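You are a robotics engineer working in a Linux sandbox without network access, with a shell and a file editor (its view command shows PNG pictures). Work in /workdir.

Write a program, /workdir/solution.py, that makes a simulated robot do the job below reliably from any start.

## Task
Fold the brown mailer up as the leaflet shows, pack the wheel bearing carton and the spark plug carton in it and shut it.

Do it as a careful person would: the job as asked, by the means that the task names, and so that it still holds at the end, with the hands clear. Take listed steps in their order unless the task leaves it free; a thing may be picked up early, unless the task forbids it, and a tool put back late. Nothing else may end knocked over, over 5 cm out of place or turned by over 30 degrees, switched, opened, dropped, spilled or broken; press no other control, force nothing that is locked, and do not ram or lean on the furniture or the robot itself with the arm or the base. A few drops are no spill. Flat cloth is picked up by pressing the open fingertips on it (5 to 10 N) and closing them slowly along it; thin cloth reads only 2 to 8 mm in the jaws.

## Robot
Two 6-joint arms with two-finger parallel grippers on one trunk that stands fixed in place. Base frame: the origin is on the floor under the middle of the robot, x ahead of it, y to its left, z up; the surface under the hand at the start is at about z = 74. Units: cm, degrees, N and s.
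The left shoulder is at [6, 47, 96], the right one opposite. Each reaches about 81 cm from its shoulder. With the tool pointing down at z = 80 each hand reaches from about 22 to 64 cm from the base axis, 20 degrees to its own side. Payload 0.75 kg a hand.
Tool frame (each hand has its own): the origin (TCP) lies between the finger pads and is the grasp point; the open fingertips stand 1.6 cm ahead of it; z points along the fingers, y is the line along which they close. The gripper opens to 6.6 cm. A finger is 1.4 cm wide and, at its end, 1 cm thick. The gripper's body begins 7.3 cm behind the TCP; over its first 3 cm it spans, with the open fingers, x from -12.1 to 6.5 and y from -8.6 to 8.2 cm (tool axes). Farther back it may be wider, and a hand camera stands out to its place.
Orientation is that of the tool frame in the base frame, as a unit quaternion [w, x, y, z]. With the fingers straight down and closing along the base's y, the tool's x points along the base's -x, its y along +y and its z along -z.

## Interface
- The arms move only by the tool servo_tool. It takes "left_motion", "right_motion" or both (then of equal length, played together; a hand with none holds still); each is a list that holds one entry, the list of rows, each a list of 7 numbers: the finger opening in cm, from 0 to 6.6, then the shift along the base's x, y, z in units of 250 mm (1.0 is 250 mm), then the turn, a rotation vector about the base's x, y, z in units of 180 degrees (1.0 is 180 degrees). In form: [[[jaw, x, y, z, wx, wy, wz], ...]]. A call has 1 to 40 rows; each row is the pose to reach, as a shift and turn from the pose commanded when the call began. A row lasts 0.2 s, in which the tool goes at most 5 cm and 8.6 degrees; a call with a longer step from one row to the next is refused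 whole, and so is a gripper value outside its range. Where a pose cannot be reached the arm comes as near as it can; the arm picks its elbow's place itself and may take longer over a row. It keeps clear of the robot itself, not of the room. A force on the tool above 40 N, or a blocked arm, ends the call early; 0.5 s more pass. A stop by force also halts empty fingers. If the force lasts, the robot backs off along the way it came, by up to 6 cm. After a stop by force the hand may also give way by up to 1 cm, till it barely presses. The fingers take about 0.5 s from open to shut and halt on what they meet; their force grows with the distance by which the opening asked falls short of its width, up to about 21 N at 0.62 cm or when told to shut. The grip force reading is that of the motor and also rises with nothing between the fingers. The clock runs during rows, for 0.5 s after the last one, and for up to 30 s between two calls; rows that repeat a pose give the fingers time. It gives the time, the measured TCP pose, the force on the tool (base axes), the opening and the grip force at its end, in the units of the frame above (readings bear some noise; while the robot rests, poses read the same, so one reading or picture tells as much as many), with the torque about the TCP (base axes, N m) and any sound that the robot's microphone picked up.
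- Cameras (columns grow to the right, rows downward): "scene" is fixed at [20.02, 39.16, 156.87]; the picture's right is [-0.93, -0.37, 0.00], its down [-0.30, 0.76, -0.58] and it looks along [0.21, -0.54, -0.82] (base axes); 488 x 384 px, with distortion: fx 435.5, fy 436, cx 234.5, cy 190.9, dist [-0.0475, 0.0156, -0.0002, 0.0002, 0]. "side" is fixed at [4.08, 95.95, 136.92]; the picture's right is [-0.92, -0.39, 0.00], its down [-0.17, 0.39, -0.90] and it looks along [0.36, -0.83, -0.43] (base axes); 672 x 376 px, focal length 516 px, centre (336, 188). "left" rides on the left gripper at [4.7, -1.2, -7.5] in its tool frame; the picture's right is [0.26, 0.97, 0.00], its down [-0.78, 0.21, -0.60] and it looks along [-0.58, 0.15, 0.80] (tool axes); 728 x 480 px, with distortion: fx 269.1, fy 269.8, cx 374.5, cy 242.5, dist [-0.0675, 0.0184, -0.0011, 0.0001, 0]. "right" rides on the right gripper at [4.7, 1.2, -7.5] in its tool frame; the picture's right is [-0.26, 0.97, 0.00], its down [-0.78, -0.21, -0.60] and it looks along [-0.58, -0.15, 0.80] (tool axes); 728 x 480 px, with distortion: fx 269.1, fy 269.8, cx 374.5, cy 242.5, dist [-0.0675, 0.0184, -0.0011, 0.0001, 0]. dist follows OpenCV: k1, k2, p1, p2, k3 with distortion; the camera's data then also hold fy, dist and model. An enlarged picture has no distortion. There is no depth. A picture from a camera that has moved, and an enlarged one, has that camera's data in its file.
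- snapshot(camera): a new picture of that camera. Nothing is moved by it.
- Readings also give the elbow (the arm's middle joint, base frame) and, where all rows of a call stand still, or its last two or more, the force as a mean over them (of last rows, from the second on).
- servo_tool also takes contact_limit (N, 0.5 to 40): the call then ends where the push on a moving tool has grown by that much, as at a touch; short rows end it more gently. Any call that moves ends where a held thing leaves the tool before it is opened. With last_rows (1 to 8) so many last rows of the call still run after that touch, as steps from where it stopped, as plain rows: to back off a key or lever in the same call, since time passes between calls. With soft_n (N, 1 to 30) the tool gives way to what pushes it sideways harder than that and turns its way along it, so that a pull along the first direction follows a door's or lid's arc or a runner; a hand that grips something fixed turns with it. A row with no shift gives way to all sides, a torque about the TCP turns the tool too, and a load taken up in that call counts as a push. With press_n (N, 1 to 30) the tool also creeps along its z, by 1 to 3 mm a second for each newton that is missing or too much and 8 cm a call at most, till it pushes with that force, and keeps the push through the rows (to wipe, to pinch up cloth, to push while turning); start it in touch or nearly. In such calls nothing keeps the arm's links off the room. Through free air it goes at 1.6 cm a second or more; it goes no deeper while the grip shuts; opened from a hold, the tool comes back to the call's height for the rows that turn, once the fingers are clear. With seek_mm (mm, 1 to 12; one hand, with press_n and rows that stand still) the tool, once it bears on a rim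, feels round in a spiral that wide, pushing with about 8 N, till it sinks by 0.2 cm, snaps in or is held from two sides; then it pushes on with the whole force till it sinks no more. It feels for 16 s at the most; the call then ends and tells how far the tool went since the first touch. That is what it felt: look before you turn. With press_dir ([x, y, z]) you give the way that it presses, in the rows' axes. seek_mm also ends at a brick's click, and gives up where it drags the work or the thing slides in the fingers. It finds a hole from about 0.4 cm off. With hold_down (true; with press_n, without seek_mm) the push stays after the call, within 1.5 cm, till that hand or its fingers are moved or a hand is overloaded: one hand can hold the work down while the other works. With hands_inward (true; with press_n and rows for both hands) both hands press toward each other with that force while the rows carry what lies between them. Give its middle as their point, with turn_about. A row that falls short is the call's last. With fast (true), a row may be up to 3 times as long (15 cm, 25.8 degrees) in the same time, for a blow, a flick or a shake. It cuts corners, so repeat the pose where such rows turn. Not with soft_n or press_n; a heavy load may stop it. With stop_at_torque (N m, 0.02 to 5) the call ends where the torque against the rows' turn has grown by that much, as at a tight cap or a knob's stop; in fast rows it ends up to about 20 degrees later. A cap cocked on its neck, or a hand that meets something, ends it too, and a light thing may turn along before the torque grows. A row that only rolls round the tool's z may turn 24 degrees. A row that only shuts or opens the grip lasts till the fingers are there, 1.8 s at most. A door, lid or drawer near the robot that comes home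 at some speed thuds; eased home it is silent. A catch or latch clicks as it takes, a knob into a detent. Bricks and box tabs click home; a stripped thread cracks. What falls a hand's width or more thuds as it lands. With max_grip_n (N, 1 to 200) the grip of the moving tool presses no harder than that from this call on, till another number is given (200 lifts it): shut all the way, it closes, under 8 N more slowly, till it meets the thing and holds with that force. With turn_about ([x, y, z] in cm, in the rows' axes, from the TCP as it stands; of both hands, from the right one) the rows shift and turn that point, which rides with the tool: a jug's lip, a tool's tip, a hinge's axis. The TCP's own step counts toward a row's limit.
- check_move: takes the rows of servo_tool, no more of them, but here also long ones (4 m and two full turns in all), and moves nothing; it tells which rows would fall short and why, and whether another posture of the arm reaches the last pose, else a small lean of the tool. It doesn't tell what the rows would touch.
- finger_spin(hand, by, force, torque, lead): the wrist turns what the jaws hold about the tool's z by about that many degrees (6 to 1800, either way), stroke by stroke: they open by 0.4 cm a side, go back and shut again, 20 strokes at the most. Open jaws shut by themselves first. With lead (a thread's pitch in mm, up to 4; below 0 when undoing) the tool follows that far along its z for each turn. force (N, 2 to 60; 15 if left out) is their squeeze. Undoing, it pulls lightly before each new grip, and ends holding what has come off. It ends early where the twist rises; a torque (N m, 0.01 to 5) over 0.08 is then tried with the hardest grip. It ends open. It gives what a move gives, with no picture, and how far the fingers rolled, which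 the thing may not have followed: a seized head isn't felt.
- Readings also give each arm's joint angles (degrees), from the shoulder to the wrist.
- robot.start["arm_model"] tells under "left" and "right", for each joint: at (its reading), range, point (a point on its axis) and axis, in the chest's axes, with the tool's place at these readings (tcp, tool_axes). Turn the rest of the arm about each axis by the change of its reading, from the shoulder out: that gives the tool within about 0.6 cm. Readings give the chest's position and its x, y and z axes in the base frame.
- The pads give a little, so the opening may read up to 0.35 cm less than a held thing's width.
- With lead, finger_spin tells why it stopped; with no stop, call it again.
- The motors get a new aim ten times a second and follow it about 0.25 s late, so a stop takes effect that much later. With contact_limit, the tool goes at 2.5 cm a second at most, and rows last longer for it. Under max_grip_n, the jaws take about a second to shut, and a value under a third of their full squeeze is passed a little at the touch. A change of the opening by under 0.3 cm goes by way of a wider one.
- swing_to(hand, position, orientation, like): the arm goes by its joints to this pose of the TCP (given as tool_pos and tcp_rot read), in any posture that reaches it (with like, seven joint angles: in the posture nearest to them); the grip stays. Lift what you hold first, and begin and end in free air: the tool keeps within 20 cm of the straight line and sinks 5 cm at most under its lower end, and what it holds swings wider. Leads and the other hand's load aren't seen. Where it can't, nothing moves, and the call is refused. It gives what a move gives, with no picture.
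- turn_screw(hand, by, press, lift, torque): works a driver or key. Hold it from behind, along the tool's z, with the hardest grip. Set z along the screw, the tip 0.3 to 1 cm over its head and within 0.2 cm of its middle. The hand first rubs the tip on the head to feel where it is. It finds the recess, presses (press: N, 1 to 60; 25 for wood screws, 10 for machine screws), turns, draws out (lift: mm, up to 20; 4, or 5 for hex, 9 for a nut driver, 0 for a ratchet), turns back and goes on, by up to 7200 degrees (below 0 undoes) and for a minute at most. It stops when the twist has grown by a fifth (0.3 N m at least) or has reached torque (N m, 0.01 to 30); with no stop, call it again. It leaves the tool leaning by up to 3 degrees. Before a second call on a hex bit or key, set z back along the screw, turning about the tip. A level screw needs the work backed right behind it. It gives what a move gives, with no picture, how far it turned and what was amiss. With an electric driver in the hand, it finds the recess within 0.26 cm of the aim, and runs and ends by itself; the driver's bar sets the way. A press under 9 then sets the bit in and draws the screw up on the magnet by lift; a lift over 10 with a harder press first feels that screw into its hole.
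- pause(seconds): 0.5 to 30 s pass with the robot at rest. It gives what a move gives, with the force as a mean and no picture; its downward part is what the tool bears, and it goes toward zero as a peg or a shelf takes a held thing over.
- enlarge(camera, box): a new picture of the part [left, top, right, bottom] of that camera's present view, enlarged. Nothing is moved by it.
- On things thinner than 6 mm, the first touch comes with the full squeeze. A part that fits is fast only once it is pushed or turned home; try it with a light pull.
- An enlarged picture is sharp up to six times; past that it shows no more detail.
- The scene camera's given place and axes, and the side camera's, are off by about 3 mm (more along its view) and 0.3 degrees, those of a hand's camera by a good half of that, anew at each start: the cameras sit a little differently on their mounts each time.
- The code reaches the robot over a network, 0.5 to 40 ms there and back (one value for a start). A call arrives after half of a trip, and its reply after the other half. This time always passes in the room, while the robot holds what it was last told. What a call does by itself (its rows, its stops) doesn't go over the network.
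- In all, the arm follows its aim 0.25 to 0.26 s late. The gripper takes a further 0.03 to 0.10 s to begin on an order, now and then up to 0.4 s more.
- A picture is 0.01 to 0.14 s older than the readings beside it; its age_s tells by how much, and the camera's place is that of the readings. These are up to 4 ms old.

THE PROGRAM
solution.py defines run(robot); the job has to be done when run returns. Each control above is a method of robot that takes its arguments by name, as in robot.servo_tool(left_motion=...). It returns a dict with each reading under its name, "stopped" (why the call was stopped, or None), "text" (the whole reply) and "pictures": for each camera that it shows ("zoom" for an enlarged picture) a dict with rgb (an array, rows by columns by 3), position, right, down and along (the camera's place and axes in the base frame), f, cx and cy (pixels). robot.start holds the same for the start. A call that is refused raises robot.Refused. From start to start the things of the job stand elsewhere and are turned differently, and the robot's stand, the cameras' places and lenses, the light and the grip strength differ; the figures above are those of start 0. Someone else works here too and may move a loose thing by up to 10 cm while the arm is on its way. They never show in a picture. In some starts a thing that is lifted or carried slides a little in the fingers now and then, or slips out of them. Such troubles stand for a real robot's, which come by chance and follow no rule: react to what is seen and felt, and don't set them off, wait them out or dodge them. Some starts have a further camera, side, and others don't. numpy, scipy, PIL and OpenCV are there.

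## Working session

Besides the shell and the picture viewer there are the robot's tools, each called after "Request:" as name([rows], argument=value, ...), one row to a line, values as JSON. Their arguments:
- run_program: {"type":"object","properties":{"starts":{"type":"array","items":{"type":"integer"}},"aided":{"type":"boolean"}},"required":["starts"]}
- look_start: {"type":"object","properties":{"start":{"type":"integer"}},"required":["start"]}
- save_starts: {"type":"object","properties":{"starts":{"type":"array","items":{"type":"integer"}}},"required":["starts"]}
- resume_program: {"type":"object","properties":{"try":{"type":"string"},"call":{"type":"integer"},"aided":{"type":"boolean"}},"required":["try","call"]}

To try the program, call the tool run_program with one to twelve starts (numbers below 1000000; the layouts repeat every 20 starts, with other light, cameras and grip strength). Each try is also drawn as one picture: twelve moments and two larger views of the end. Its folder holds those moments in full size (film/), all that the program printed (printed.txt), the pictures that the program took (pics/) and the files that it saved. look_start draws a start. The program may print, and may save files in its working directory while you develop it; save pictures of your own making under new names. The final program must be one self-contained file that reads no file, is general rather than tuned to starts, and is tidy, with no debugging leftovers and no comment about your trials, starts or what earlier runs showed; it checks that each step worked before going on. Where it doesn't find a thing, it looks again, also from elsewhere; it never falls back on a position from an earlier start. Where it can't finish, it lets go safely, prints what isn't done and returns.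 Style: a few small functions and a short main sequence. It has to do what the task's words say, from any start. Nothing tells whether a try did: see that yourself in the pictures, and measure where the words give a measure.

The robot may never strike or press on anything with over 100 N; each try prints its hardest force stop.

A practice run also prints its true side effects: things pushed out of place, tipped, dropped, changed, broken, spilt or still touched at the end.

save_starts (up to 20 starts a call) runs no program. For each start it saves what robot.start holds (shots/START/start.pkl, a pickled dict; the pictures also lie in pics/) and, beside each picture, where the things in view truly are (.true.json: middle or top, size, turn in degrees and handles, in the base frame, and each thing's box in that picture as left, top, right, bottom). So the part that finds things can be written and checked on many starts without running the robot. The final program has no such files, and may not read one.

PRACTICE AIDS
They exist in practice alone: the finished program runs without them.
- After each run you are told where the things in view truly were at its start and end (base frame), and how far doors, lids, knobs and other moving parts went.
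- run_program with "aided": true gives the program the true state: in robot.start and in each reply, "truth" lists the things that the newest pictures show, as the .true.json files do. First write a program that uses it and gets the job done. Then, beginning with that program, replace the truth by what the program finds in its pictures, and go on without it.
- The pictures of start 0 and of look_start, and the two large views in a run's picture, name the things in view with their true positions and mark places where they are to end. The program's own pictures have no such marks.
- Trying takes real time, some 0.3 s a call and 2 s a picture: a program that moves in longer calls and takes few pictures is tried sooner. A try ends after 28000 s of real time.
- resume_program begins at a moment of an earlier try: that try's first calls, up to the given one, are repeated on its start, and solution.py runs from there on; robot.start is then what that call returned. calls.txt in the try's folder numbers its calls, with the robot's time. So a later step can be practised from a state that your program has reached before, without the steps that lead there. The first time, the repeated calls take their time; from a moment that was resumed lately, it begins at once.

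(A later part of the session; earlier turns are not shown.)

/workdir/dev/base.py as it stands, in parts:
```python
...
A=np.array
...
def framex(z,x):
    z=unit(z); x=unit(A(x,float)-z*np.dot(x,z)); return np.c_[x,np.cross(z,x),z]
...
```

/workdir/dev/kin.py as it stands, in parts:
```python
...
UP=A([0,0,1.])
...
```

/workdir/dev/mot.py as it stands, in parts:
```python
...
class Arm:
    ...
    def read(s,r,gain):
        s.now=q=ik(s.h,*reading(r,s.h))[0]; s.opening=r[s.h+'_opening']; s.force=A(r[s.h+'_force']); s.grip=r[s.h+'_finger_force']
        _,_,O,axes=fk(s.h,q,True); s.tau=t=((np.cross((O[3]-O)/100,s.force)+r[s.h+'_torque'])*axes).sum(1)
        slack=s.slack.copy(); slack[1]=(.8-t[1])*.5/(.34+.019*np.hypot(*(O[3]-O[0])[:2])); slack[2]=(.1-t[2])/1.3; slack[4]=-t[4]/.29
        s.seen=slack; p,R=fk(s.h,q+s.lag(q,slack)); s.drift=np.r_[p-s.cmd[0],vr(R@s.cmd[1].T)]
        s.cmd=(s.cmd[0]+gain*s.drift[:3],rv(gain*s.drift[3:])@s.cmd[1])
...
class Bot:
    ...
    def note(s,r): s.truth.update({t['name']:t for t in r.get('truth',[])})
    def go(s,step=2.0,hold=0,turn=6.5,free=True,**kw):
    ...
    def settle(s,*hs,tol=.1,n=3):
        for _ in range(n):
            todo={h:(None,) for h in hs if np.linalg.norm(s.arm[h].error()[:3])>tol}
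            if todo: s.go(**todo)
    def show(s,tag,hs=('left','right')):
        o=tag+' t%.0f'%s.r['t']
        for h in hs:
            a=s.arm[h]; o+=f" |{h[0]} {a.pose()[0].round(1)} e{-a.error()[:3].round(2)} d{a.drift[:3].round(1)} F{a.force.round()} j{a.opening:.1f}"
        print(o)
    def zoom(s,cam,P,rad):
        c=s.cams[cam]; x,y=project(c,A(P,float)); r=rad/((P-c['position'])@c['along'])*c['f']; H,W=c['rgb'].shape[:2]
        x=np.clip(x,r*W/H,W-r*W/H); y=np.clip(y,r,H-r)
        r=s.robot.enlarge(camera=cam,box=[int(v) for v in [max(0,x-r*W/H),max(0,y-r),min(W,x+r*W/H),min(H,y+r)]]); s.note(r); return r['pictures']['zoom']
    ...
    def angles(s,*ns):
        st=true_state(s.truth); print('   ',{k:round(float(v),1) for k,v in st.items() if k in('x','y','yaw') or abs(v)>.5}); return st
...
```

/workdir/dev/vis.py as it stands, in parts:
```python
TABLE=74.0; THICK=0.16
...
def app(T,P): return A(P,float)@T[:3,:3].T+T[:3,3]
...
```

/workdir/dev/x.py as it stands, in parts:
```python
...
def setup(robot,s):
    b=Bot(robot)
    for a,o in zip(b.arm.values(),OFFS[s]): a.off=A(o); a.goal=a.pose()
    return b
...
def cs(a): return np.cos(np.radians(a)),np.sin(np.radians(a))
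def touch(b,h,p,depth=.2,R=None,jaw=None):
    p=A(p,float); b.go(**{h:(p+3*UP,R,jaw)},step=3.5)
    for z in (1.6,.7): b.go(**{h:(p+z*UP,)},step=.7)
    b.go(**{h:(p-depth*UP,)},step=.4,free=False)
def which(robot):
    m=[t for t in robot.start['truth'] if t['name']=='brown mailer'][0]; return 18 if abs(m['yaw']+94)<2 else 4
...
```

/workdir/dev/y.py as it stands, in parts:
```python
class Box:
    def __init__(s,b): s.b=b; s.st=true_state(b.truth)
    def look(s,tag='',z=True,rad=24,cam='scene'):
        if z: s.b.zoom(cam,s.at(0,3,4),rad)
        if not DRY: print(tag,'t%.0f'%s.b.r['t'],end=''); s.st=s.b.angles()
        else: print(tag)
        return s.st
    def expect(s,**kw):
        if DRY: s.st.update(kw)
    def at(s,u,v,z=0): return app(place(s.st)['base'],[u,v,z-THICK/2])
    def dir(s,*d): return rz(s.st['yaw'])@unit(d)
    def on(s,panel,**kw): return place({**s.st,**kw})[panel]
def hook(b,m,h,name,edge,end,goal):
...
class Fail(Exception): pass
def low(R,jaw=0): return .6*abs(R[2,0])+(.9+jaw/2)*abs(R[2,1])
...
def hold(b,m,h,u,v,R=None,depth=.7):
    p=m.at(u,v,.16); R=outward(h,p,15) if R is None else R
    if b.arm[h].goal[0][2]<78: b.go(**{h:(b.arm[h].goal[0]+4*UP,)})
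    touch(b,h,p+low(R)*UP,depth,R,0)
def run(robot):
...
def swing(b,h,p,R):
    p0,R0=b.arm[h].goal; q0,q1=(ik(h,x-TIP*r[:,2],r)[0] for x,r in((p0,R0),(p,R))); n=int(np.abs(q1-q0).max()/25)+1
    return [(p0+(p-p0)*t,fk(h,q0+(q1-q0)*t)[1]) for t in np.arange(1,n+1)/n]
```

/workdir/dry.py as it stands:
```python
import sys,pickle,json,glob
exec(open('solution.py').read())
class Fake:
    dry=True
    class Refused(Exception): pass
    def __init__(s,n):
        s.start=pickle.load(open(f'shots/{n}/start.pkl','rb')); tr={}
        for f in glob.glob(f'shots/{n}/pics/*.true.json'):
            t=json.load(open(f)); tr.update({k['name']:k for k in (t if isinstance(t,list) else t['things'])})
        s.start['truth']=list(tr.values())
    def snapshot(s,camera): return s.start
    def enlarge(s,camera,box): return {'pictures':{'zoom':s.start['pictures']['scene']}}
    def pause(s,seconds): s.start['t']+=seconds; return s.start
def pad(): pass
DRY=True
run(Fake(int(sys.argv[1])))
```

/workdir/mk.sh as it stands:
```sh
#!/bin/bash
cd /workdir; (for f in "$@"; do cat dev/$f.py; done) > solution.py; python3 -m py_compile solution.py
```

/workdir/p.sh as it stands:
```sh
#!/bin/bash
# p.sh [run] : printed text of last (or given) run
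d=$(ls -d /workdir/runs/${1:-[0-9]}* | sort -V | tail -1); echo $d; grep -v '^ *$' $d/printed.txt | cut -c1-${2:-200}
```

```bash
cd /workdir && ./p.sh '026_start18' 200
```

```text
/workdir/runs/026_start18
 t7    {'x': 33.4, 'y': -0.7, 'yaw': -94.4}
down t13 |r [ 48.3 -12.4  74. ] e[-0.08 -0.02  0.02] d[-0.3 -0.2 -0.8] F[-0. -1.  8.] j6.6
in g3.4 t14 |r [ 48.5 -12.1  74. ] e[ 0.04 -0.68 -0.01] d[-0.3 -0.9 -1.3] F[-22. -20.   8.] j5.1
hooked t19    {'x': 33.6, 'y': -0.8, 'yaw': -94.5, 'wingR': 1.3}
let go t20    {'x': 33.6, 'y': -0.8, 'yaw': -94.5, 'wingR': 1.3}
 t20    {'x': 33.6, 'y': -0.8, 'yaw': -94.5, 'wingR': 1.3}
down t26 |r [ 48.6 -12.5  74.1] e[0.07 0.01 0.06] d[0.2 0.1 0.2] F[-14. -10.   4.] j6.6
in g2.6 t27 |r [ 48.7 -12.1  74. ] e[ 0.07 -0.66 -0.02] d[ 0.  -0.7 -0.7] F[-22. -20.   6.] j5.1
hooked t32    {'x': 33.7, 'y': -1.0, 'yaw': -93.8, 'wingR': 80.2}
let go t33    {'x': 33.7, 'y': -1.0, 'yaw': -93.8, 'bearL': 0.7, 'wingR': 37.9}
 t40    {'x': 33.9, 'y': -1.2, 'yaw': -93.6, 'bearL': 0.7, 'topL': -0.6, 'wingR': 37.9, 'innerL': 0.7}
   !! {'rtable': 0.7}
   !! {'rtable': 0.7}
   !! {'rtable': 0.7}
   !! {'rtable': 0.7}
   !! {'rtable': 0.7}
pinch t51 |l [37.3 13.4 74.4] e[ 0.53 -0.38  0.79] d[-0.3  0.5 -0.9] F[-5.  5. 13.] j0.0 |r [ 48.8 -12.   75.9] e[ 0.26 -0.09  0.32] d[ 0.3 -0.1  0.1] F[-12.  -5.   7.] j0.2
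 t51    {'x': 34.1, 'y': -1.4, 'yaw': -93.3, 'back': 0.7, 'outerL': 0.6, 'bearL': 0.7, 'topL': -0.6, 'wingR': 37.0, 'innerL': 0.8}
90 t56 |l [37.3 13.2 74.4] e[ 0.57 -0.58  0.8 ] d[-0.2  0.3 -0.7] F[-5.  2. 11.] j0.0 |r [ 37.9 -11.8  85.1] e[ 0.36 -0.    0.32] d[0.4 0.  0.2] F[ 5.  3. -7.] j0.3
 t56    {'x': 31.2, 'y': -0.5, 'yaw': -104.7, 'back': 0.7, 'outerL': 6.3, 'bearL': 1.3, 'topL': 2.3, 'fearL': 3.7, 'wingR': 8.0, 'innerL': 2.0, 'lid': 60.4}
   !! {'rplat': -4.5, 'rJ5': -0.4}
REACH right [ 48.63  20.73 143.34 170.29  54.17  -1.27] 24.476609343148667
REACH right [ 50.75  20.64 144.03 173.26  54.35  -7.58] 24.14507919804855
REACH right [ 53.09  20.67 144.6  176.69  54.47 -14.07] 23.86841955800922
REACH right [ 55.63  20.87 145.03 180.62  54.62 -20.74] 23.656627797111348
REACH right [  57.79   22.25  145.57 -176.48   57.33  -26.86] 23.397094017845717
REACH right [  59.96   23.79  145.92 -173.71   59.92  -32.77] 23.224788011011384
REACH right [  62.12   25.45  146.09 -171.02   62.37  -38.49] 23.139113228465405
STOP stopped in row 6 (right hand): the held thing left the tool; the commanded pose is now the measured one ['right hand out of reach, approached as far as the arm can: row 6 (row 6: joint 4 at its e
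143 t58 |l [37.4 13.4 74.4] e[ 0.7  -0.45  0.79] d[ 0.4 -0.2  0.9] F[-2.  3.  1.] j0.0 |r [ 31.6 -11.5  85. ] e[-0. -0. -0.] d[ 7.  -2.3  4.7] F[-4. -2. -1.] j0.3
 t58    {'x': 29.3, 'y': 0.3, 'yaw': -112.6, 'back': 0.7, 'outerL': 1.0, 'topL': 1.9, 'fearL': 1.2, 'wingR': 8.1, 'innerL': 1.6, 'lid': 43.1}
   !! {'rplat': -5.9, 'rJ5': -0.5}
REACH right [ 53.68  20.94 144.84 179.39  55.71 -15.47] 23.750641563526163
REACH right [  58.51   22.03  145.2  -173.31   56.99  -23.6 ] 23.577594138850422
REACH right [  58.68   19.54  145.84 -174.14   54.83   -5.76] 23.2608638236155
REACH right [ 56.01  19.9  145.7  182.05  55.59   0.63] 23.329867855545327
STOP None ['right hand out of reach, approached as far as the arm can: row 1 (row 1: joint 4 at its end (1 is at the shoulder); short by 0.9 cm and 2.0 degrees)']
back t85    {'x': 28.7, 'y': 0.8, 'yaw': -114.9, 'back': 0.7, 'outerL': 4.3, 'topL': 1.0, 'fearL': 3.3, 'wingR': 5.6, 'innerL': 0.6, 'lid': 47.7, 'outerR': -0.7}
   !! {'rplat': -3.2, 'rJ5': -0.3}
REACH right [ 54.25  20.09 144.97 180.3   55.55  -8.16] 23.68683821920523
REACH right [  57.6    19.99  145.46 -174.65   55.74   -4.87] 23.447569106675218
STOP None ['right hand out of reach, approached as far as the arm can: row 1 (row 1: joint 4 at its end (1 is at the shoulder); short by 1.3 cm and 4.0 degrees)']
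free t86    {'x': 27.4, 'y': 1.7, 'yaw': -120.1, 'back': 0.7, 'outerL': 3.3, 'topL': 1.8, 'fearL': 1.4, 'topR': -1.0, 'wingR': 30.3, 'innerL': 1.6, 'lid': 32.4, 'outerR': -2.7}
```

```bash
cd /workdir && python3 - <<'E'
s=open('/workdir/dev/y.py').read()
s=s.replace('''    touch(b,h,p+low(R)*UP,depth,R,0)''','''    move(b,h,p+4*UP,R,0); touch(b,h,p+low(R)*UP,depth,R,0)
def move(b,h,p,R,jaw,over=0):
    p0=b.arm[h].goal[0]; up=lambda p:A([*p[:2],max(p[2],TABLE+over)])
    if over: b.go(**{h:(up(p0),)},step=3.5)
    b.go(**{h:[(*w,jaw) for w in swing(b,h,up(p),R)]+[(p,R,jaw)]},step=3.5,turn=8)''')
s=s.replace("    def look(s,tag='',z=True,rad=24,cam='scene'):\n        if z: s.b.zoom(cam,s.at(0,3,4),rad)","    def look(s,tag='',z=True,rad=20,cam='scene',at=(0,3,4)):\n        if z: s.b.zoom(cam,s.at(*at),rad)")
s=s.replace("if DRY: s.st.update(kw)","if DRY: s.st.update(kw); s.b.ghost=s.st")
open('/workdir/dev/y.py','w').write(s)
E
cat > dev/e15.py <<'E'
def main(robot):
    s=which(robot); b=setup(robot,s); m=Box(b)
    hold(b,m,'left',-10,15.5)
    hook(b,m,'right','wingR',(12.82,15.8),85,lambda st:st['wingR']>25); m.expect(wingR=40)
    hold(b,m,'left',1,-2.5,framex(m.dir(.45,.3,-1),m.dir(1,0,0))); m.look(at=(5,11,3),rad=14); b.ghost=None
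    def grip(back,w,d=0,j=.2):
        c,s=cs(np.interp(back,(10,100),(0,26)))
        T=m.on('wingR',back=back,wingR=w,lid=0); z=T[:3,:3]@[-c,-s,0]
        return app(T,[10.2,15.3,0])-z*d,framex(z,T[:3,:3]@[0,1,0]),j
    w=m.st['wingR']; w1=45; p,R,_=grip(0,w1,5,3); move(b,'right',p,R,3,10)
    b.go(right=grip(0,w1,0,3),step=1); b.settle('right'); b.go(right=grip(0,w1),free=False); b.show('pinch')
    way=lambda t,j=.2:grip(t,np.interp(t,(0,30,143),(w1,w1,-5)),j=j)
    st=dict(m.st)
    def look(tag): b.show(tag+' g%.1f'%b.arm['right'].grip); m.look(at=(3,3,5),rad=16); m.st=dict(st)
    for r in (range(5,31,5),range(35,61,5),range(65,101,5)): b.go(right=[way(t) for t in r],free=False); look(str(r[-1]))
    if not DRY and b.angles()['back']<80: raise Fail('back')
    b.go(right=way(100,0),free=False)
    p=b.arm['left'].goal[0]; b.go(left=[(p+m.dir(-.4,-.2,1)*3,),(m.at(-24,-5,10),)])
    b.go(right=[way(t,0) for t in (*range(105,141,5),143)],free=False); look('143')
    b.note(robot.pause(seconds=25))
    b.go(right=[way(t,0) for t in range(140,94,-5)],free=False); look('back')
    p,R,_=way(95); b.go(right=[(p,R,4),(p-6*R[:,2],R,4)]); m.look('free')
E
./mk.sh base kin vis col mot x y e15 && python3 dry.py 18 | grep '!!'
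```

```text
   !! {'lJ6lo': 0.8}
   !! {'rplat': 0.3}
   !! {'rplat': 0.4}
```

```bash
cd /workdir && ls && ls dev runs | head -80 && wc -l dev/*.py && cat dev/e15.py
```

```text
__pycache__
calfit.pkl
dev
dry.py
geo.py
mk.sh
mont.py
p.sh
pics
plot.py
rect.py
runs
shots
solution.py
start0
t.py
top.py
dev:
base.py
col.py
e1.py
e10.py
e11.py
e12.py
e13.py
e14.py
e15.py
e2.py
e3.py
e4.py
e5.py
e6.py
e7.py
e8.py
e9.py
kin.py
mot.py
old_base.py
vis.py
x.py
y.py

runs:
002_start5
003_start13
004_start13
005_start18
005_start4
006_start4
007_start4
008_start18
009_start18
010_start18
011_start18
012_start18
012_start4
013_start18
013_start29
013_start4
014_start18
015_start18
016_start18
017_start18
018_start18
019_start18
020_start18
020_start4
021_start18
021_start4
022_start18
022_start4
023_start18
023_start4
024_start18
024_start4
025_start18
025_start4
026_start18
   13 dev/base.py
   35 dev/col.py
   15 dev/e1.py
   31 dev/e10.py
   29 dev/e11.py
   13 dev/e12.py
   22 dev/e13.py
   23 dev/e14.py
   22 dev/e15.py
   15 dev/e2.py
   11 dev/e3.py
   19 dev/e4.py
   17 dev/e5.py
   44 dev/e6.py
   17 dev/e7.py
   31 dev/e8.py
    9 dev/e9.py
   27 dev/kin.py
   92 dev/mot.py
   66 dev/old_base.py
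  126 dev/vis.py
   15 dev/x.py
   45 dev/y.py
  737 total
def main(robot):
    s=which(robot); b=setup(robot,s); m=Box(b)
    hold(b,m,'left',-10,15.5)
    hook(b,m,'right','wingR',(12.82,15.8),85,lambda st:st['wingR']>25); m.expect(wingR=40)
    hold(b,m,'left',1,-2.5,framex(m.dir(.45,.3,-1),m.dir(1,0,0))); m.look(at=(5,11,3),rad=14); b.ghost=None
    def grip(back,w,d=0,j=.2):
        c,s=cs(np.interp(back,(10,100),(0,26)))
        T=m.on('wingR',back=back,wingR=w,lid=0); z=T[:3,:3]@[-c,-s,0]
        return app(T,[10.2,15.3,0])-z*d,framex(z,T[:3,:3]@[0,1,0]),j
    w=m.st['wingR']; w1=45; p,R,_=grip(0,w1,5,3); move(b,'right',p,R,3,10)
    b.go(right=grip(0,w1,0,3),step=1); b.settle('right'); b.go(right=grip(0,w1),free=False); b.show('pinch')
    way=lambda t,j=.2:grip(t,np.interp(t,(0,30,143),(w1,w1,-5)),j=j)
    st=dict(m.st)
    def look(tag): b.show(tag+' g%.1f'%b.arm['right'].grip); m.look(at=(3,3,5),rad=16); m.st=dict(st)
    for r in (range(5,31,5),range(35,61,5),range(65,101,5)): b.go(right=[way(t) for t in r],free=False); look(str(r[-1]))
    if not DRY and b.angles()['back']<80: raise Fail('back')
    b.go(right=way(100,0),free=False)
    p=b.arm['left'].goal[0]; b.go(left=[(p+m.dir(-.4,-.2,1)*3,),(m.at(-24,-5,10),)])
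    b.go(right=[way(t,0) for t in (*range(105,141,5),143)],free=False); look('143')
    b.note(robot.pause(seconds=25))
    b.go(right=[way(t,0) for t in range(140,94,-5)],free=False); look('back')
    p,R,_=way(95); b.go(right=[(p,R,4),(p-6*R[:,2],R,4)]); m.look('free')
```

```bash
cd /workdir && cat dev/base.py dev/kin.py dev/mot.py dev/x.py dev/y.py
```

```text
import numpy as np, json, pickle, cv2
from scipy.spatial.transform import Rotation as Rot
np.set_printoptions(precision=2,suppress=True,linewidth=200)
A=np.array
def unit(v):
    v=A(v,float); return v/np.linalg.norm(v)
def rv(v): return Rot.from_rotvec(v,degrees=True).as_matrix()
def vr(R): return Rot.from_matrix(R).as_rotvec(degrees=True)
def frame(z,y):
    z=unit(z); y=unit(A(y,float)-z*np.dot(y,z)); return np.c_[np.cross(y,z),y,z]
def framex(z,x):
    z=unit(z); x=unit(A(x,float)-z*np.dot(x,z)); return np.c_[x,np.cross(z,x),z]
DRY=False
SIDE={'left':1,'right':-1}
UP=A([0,0,1.])
def rx(a): return rv([a,0,0])
def ry(a): return rv([0,a,0])
def rz(a): return rv([0,0,a])
FLANGE=A([[0,0,1.],[0,1,0],[-1,0,0]])
def fk(h,q,full=False):
    s=SIDE[h]; S=A([6,47.*s,96])
    R1=rz(-s*q[0]); R2=R1@ry(q[1]); E=S+R2@[6,0,30]
    R3=R2@ry(q[2]-90); W=E+R3@[30,0,0]
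    R4=R3@rx(-s*q[3]); R5=R4@ry(q[4]); R=R5@rx(-s*q[5])@FLANGE
    p=W+20*R[:,2]
    if full: return p,R,A([S,S,E,W,W,W]),A([-s*UP,R1[:,1],R1[:,1],-s*R3[:,0],R4[:,1],-s*R[:,2]])
    return p,R
def ik(h,p,R):
    s=SIDE[h]; d=p-20*R[:,2]-[6,47.*s,96]; r=np.hypot(d[0],d[1]); D=np.linalg.norm(d); L=np.hypot(6,30)
    az=np.degrees(np.arctan2(d[1],d[0]))
    a=np.degrees(np.arccos(np.clip((L*L+D*D-900)/(2*L*D),-1,1))); g=np.degrees(np.arccos(np.clip((D*D-L*L-900)/(60*L),-1,1)))
    q1=90-np.degrees(np.arctan2(d[2],r))-a-11.31; q2=g+11.31
    M=(rz(az)@ry(q1+q2-90)).T@R@FLANGE.T
    return A([-s*az,q1,q2,-s*np.degrees(np.arctan2(M[1,0],-M[2,0])),np.degrees(np.arccos(np.clip(M[0,0],-1,1))),-s*np.degrees(np.arctan2(M[0,1],M[0,2]))]),D
def joints(r,h): return np.delete(A(r[h+'_joint angles']),2)
def aim(h,p,lean,roll=0):
    """tool frame at p: lean=(x,y) degrees the fingers point toward; roll from natural"""
    z=rv([lean[1],-lean[0],0])@-UP
    out=A(p,float)-[6,47.*SIDE[h],0]; out[2]=0
    return rv([lean[1],-lean[0],0])@framex(-UP,-out)@rz(roll)
TIP=1.6
def reading(r,h):
    w,x,y,z=r[h+'_tcp_rot']; return A(r[h+'_tool_pos']),Rot.from_quat([x,y,z,w]).as_matrix()
class Arm:
    def __init__(s,h,r):
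        s.h=h; s.off=np.zeros(6); s.cam=np.zeros(6); s.cmd=reading(r,h); s.slack=np.zeros(6); s.free=True
        s.jaw=float(np.clip(r[h+'_opening'],0,6.6)); s.read(r,1); s.goal=s.pose(); s.q=s.now.copy()
    def lag(s,q,slack):
        r=np.hypot(*(fk(s.h,q,True)[2][3]-[6,47*SIDE[s.h],0])[:2])
        return A([.2,.34+.019*r,.42,.18,.3,.22])*slack-A([0,.06+.0305*r,.27,0,0,0])
    def read(s,r,gain):
        s.now=q=ik(s.h,*reading(r,s.h))[0]; s.opening=r[s.h+'_opening']; s.force=A(r[s.h+'_force']); s.grip=r[s.h+'_finger_force']
        _,_,O,axes=fk(s.h,q,True); s.tau=t=((np.cross((O[3]-O)/100,s.force)+r[s.h+'_torque'])*axes).sum(1)
        slack=s.slack.copy(); slack[1]=(.8-t[1])*.5/(.34+.019*np.hypot(*(O[3]-O[0])[:2])); slack[2]=(.1-t[2])/1.3; slack[4]=-t[4]/.29
        s.seen=slack; p,R=fk(s.h,q+s.lag(q,slack)); s.drift=np.r_[p-s.cmd[0],vr(R@s.cmd[1].T)]
        s.cmd=(s.cmd[0]+gain*s.drift[:3],rv(gain*s.drift[3:])@s.cmd[1])
    def pose(s):
        p,R=fk(s.h,s.now+s.off); return p+TIP*R[:,2],R
    def camera(s):
        p,R=fk(s.h,s.now+s.off); return hom(R,p)@mount(s.h)@hom(rv(s.cam[3:]),s.cam[:3])
    def order(s,p,R,tense=False):
        q,D=ik(s.h,p-TIP*R[:,2],R); q=q-s.off
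        if D>60.2 or q[4]>124 or q[4]<8 or abs(q[5])>172 or abs(q[3])>170 or q[1]>68: print('REACH',s.h,q,D)
        slack=np.clip(s.slack+(q-s.q)/.05,-1,1)
        if tense: return fk(s.h,s.q+s.lag(s.q,slack*.85+s.slack*.15))
        s.slack=slack; s.q=q
        return fk(s.h,q+s.lag(q,slack))
    def error(s):
        p,R=s.pose(); return np.r_[s.goal[0]-p,vr(s.goal[1]@R.T)]
class Bot:
    def __init__(s,robot):
        s.robot=robot; s.r=robot.start; s.arm={h:Arm(h,s.r) for h in SIDE}; s.cams=dict(robot.start['pictures']); s.truth={}; s.note(s.r)
    def note(s,r): s.truth.update({t['name']:t for t in r.get('truth',[])})
    def go(s,step=2.0,hold=0,turn=6.5,free=True,**kw):
        paths={}
        for h,a in s.arm.items():
            w=kw.pop(h,None)
            if w is None: continue
            L=paths[h]=[(*a.goal,a.jaw)]
            for q in [w] if isinstance(w,tuple) else w:
                L.append(tuple(c if v is None else A(v,float) for v,c in zip((*q,None,None),L[-1])))
        n=max(map(len,paths.values())); rows={h:[] for h in paths}
        for L in paths.values(): L+=[L[-1]]*(n-len(L))
        for i in range(n-1):
            k=int(np.ceil(max(max(np.linalg.norm(L[i+1][0]-L[i][0])/step,np.linalg.norm(vr(L[i+1][1]@L[i][1].T))/turn,1e-3) for L in paths.values())))
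            for h,L in paths.items():
                a,b=L[i],L[i+1]; d=vr(b[1]@a[1].T)
                rows[h]+=[(a[0]+t*(b[0]-a[0]),rv(d*t)@a[1],float(b[2])) for t in np.arange(1,k+1)/k]
        if 'check' in globals(): check(s,rows)
        if DRY:
            for h,L in rows.items(): a=s.arm[h]; a.goal=L[-1][:2]; a.jaw=a.opening=L[-1][2]; a.now=ik(h,a.goal[0]-TIP*a.goal[1][:,2],a.goal[1])[0]-a.off; s.r['t']+=(len(L)*.2+.5)/len(rows)
            return True
        cmds={h:[(*s.arm[h].cmd,0)]+([(*s.arm[h].order(*L[0][:2],True),L[0][2])] if step<1 else [])+[(*s.arm[h].order(p,R),j) for p,R,j in L+[L[-1]]*hold] for h,L in rows.items()}
        fine={h:[] for h in cmds}
        for i in range(len(cmds[h:=next(iter(cmds))])-1):
            k=int(np.ceil(max(max(np.linalg.norm(L[i+1][0]-L[i][0])/4.9,np.linalg.norm(vr(L[i+1][1]@L[i][1].T))/8.4,1e-3) for L in cmds.values())))
            for h,L in cmds.items():
                a,b=L[i],L[i+1]; d=vr(b[1]@a[1].T)
                fine[h]+=[(a[0]+t*(b[0]-a[0]),rv(d*t)@a[1],b[2]) for t in np.arange(1,k+1)/k]
        for i in range(0,len(fine[h]),40):
            args={h+'_motion':[[[j,*((p-s.arm[h].cmd[0])/25).tolist(),*(vr(R@s.arm[h].cmd[1].T)/180).tolist()] for p,R,j in L[i:i+40]]] for h,L in fine.items()}
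            s.r=s.robot.servo_tool(**args,**kw); s.note(s.r)
            short=[l for l in s.r['text'].split('\n') if 'short' in l]; bad=bool(s.r['stopped'] or short)
            for h,a in s.arm.items():
                if h in fine:
                    p,R,a.jaw=fine[h][i:i+40][-1]; a.cmd=(p,R); a.goal=rows[h][-1][:2]; a.free=free
                    if bad: a.slack*=0
                    a.read(s.r,1 if bad else .5*free)
                    if free or bad: a.q=a.now.copy()
                    if bad: a.goal=a.pose()
                else: a.read(s.r,0)
            if bad: print('STOP',s.r['stopped'],short); return False
        return True
    def settle(s,*hs,tol=.1,n=3):
        for _ in range(n):
            todo={h:(None,) for h in hs if np.linalg.norm(s.arm[h].error()[:3])>tol}
            if todo: s.go(**todo)
    def show(s,tag,hs=('left','right')):
        o=tag+' t%.0f'%s.r['t']
        for h in hs:
            a=s.arm[h]; o+=f" |{h[0]} {a.pose()[0].round(1)} e{-a.error()[:3].round(2)} d{a.drift[:3].round(1)} F{a.force.round()} j{a.opening:.1f}"
        print(o)
    def zoom(s,cam,P,rad):
        c=s.cams[cam]; x,y=project(c,A(P,float)); r=rad/((P-c['position'])@c['along'])*c['f']; H,W=c['rgb'].shape[:2]
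        x=np.clip(x,r*W/H,W-r*W/H); y=np.clip(y,r,H-r)
        r=s.robot.enlarge(camera=cam,box=[int(v) for v in [max(0,x-r*W/H),max(0,y-r),min(W,x+r*W/H),min(H,y+r)]]); s.note(r); return r['pictures']['zoom']
    def snap(s,cam):
        r=s.robot.snapshot(camera=cam); s.note(r); return r['pictures'][cam]
    def angles(s,*ns):
        st=true_state(s.truth); print('   ',{k:round(float(v),1) for k,v in st.items() if k in('x','y','yaw') or abs(v)>.5}); return st
def park(b,*hs): 
    b.go(**{h:(p:=A([28,34.*SIDE[h],100]),aim(h,p,(0,0))) for h in hs},step=4.5)
OFFS={18:([0.12,-0.19,0.1,0.53,-0.66,-2.82],[1.28,0.14,0.33,-2.15,-1.92,-0.6]),4:([-0.05,0.17,-0.19,0.22,-0.03,-2.69],[-0.22,-0.18,0.61,1.04,-0.92,1.98])}
def setup(robot,s):
    b=Bot(robot)
    for a,o in zip(b.arm.values(),OFFS[s]): a.off=A(o); a.goal=a.pose()
    return b
def near(h,p,R,alts=(0,180)):
    return min((R@rz(a) for a in alts),key=lambda R:abs(ik(h,p,R)[0][5]+ik(h,p,R)[0][3]*.5))
def cs(a): return np.cos(np.radians(a)),np.sin(np.radians(a))
def touch(b,h,p,depth=.2,R=None,jaw=None):
    p=A(p,float); b.go(**{h:(p+3*UP,R,jaw)},step=3.5)
    for z in (1.6,.7): b.go(**{h:(p+z*UP,)},step=.7)
    b.go(**{h:(p-depth*UP,)},step=.4,free=False)
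def which(robot):
    m=[t for t in robot.start['truth'] if t['name']=='brown mailer'][0]; return 18 if abs(m['yaw']+94)<2 else 4
def pad(): print(' \n'*1200)
class Box:
    def __init__(s,b): s.b=b; s.st=true_state(b.truth)
    def look(s,tag='',z=True,rad=20,cam='scene',at=(0,3,4)):
        if z: s.b.zoom(cam,s.at(*at),rad)
        if not DRY: print(tag,'t%.0f'%s.b.r['t'],end=''); s.st=s.b.angles()
        else: print(tag)
        return s.st
    def expect(s,**kw):
        if DRY: s.st.update(kw); s.b.ghost=s.st
    def at(s,u,v,z=0): return app(place(s.st)['base'],[u,v,z-THICK/2])
    def dir(s,*d): return rz(s.st['yaw'])@unit(d)
    def on(s,panel,**kw): return place({**s.st,**kw})[panel]
def hook(b,m,h,name,edge,end,goal):
    _,at,ax,_=PANELS[name]; a=b.arm[h]
    for pre in (.8,.9,.7,1.1):
        b.zoom('scene',m.at(*edge),9); m.look('',False)
        T=m.on(name); out=m.dir(-ax[1],ax[0],0); L=(A(edge)-at)@[-ax[1],ax[0]]; O=app(T,[*edge,0])-L*out; O[2]=TABLE; j=5.0
        def pose(t,r,tilt,j,dz=0):
            c,s=cs(tilt); R=near(h,O,frame(-s*out-c*UP,out)); y=c*out-s*UP; c,s=cs(t)
            return O+(r*c+.08*s)*out+(r*s+dz)*UP-y*j/2,R,j
        p,R,_=pose(0,L+.9,3,6.6); touch(b,h,p,.15,R,6.6); b.show('down',[h])
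        b.go(**{h:[pose(0,L-pre,3,j,-.15)]*2},step=.5,free=False); b.show('in g%.1f'%a.grip,[h])
        b.go(**{h:[pose(t,L-pre,3+min(t,90-t)*.25,j) for t in [2,5,9,*np.arange(15,end,10),end]]},step=.5,free=False); m.look('hooked',False)
        p,R,_=pose(end*.6,L+1.5,3,j); b.go(**{h:[(p,R),(p+4*UP,R,6.6)]}); m.look('let go',False)
        if goal(m.st) or DRY: return True
    raise Fail(name)
class Fail(Exception): pass
def low(R,jaw=0): return .6*abs(R[2,0])+(.9+jaw/2)*abs(R[2,1])
def outward(h,p,lean):
    d=unit([p[0]-6,p[1]-47*SIDE[h]]); return aim(h,p,d*lean)
def hold(b,m,h,u,v,R=None,depth=.7):
    p=m.at(u,v,.16); R=outward(h,p,15) if R is None else R
    if b.arm[h].goal[0][2]<78: b.go(**{h:(b.arm[h].goal[0]+4*UP,)})
    move(b,h,p+4*UP,R,0); touch(b,h,p+low(R)*UP,depth,R,0)
def move(b,h,p,R,jaw,over=0):
    p0=b.arm[h].goal[0]; up=lambda p:A([*p[:2],max(p[2],TABLE+over)])
    if over: b.go(**{h:(up(p0),)},step=3.5)
    b.go(**{h:[(*w,jaw) for w in swing(b,h,up(p),R)]+[(p,R,jaw)]},step=3.5,turn=8)
def run(robot):
    try: main(robot)
    except Fail as e: print('FAILED',e)
    pad()
def swing(b,h,p,R):
    p0,R0=b.arm[h].goal; q0,q1=(ik(h,x-TIP*r[:,2],r)[0] for x,r in((p0,R0),(p,R))); n=int(np.abs(q1-q0).max()/25)+1
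    return [(p0+(p-p0)*t,fk(h,q0+(q1-q0)*t)[1]) for t in np.arange(1,n+1)/n]
```

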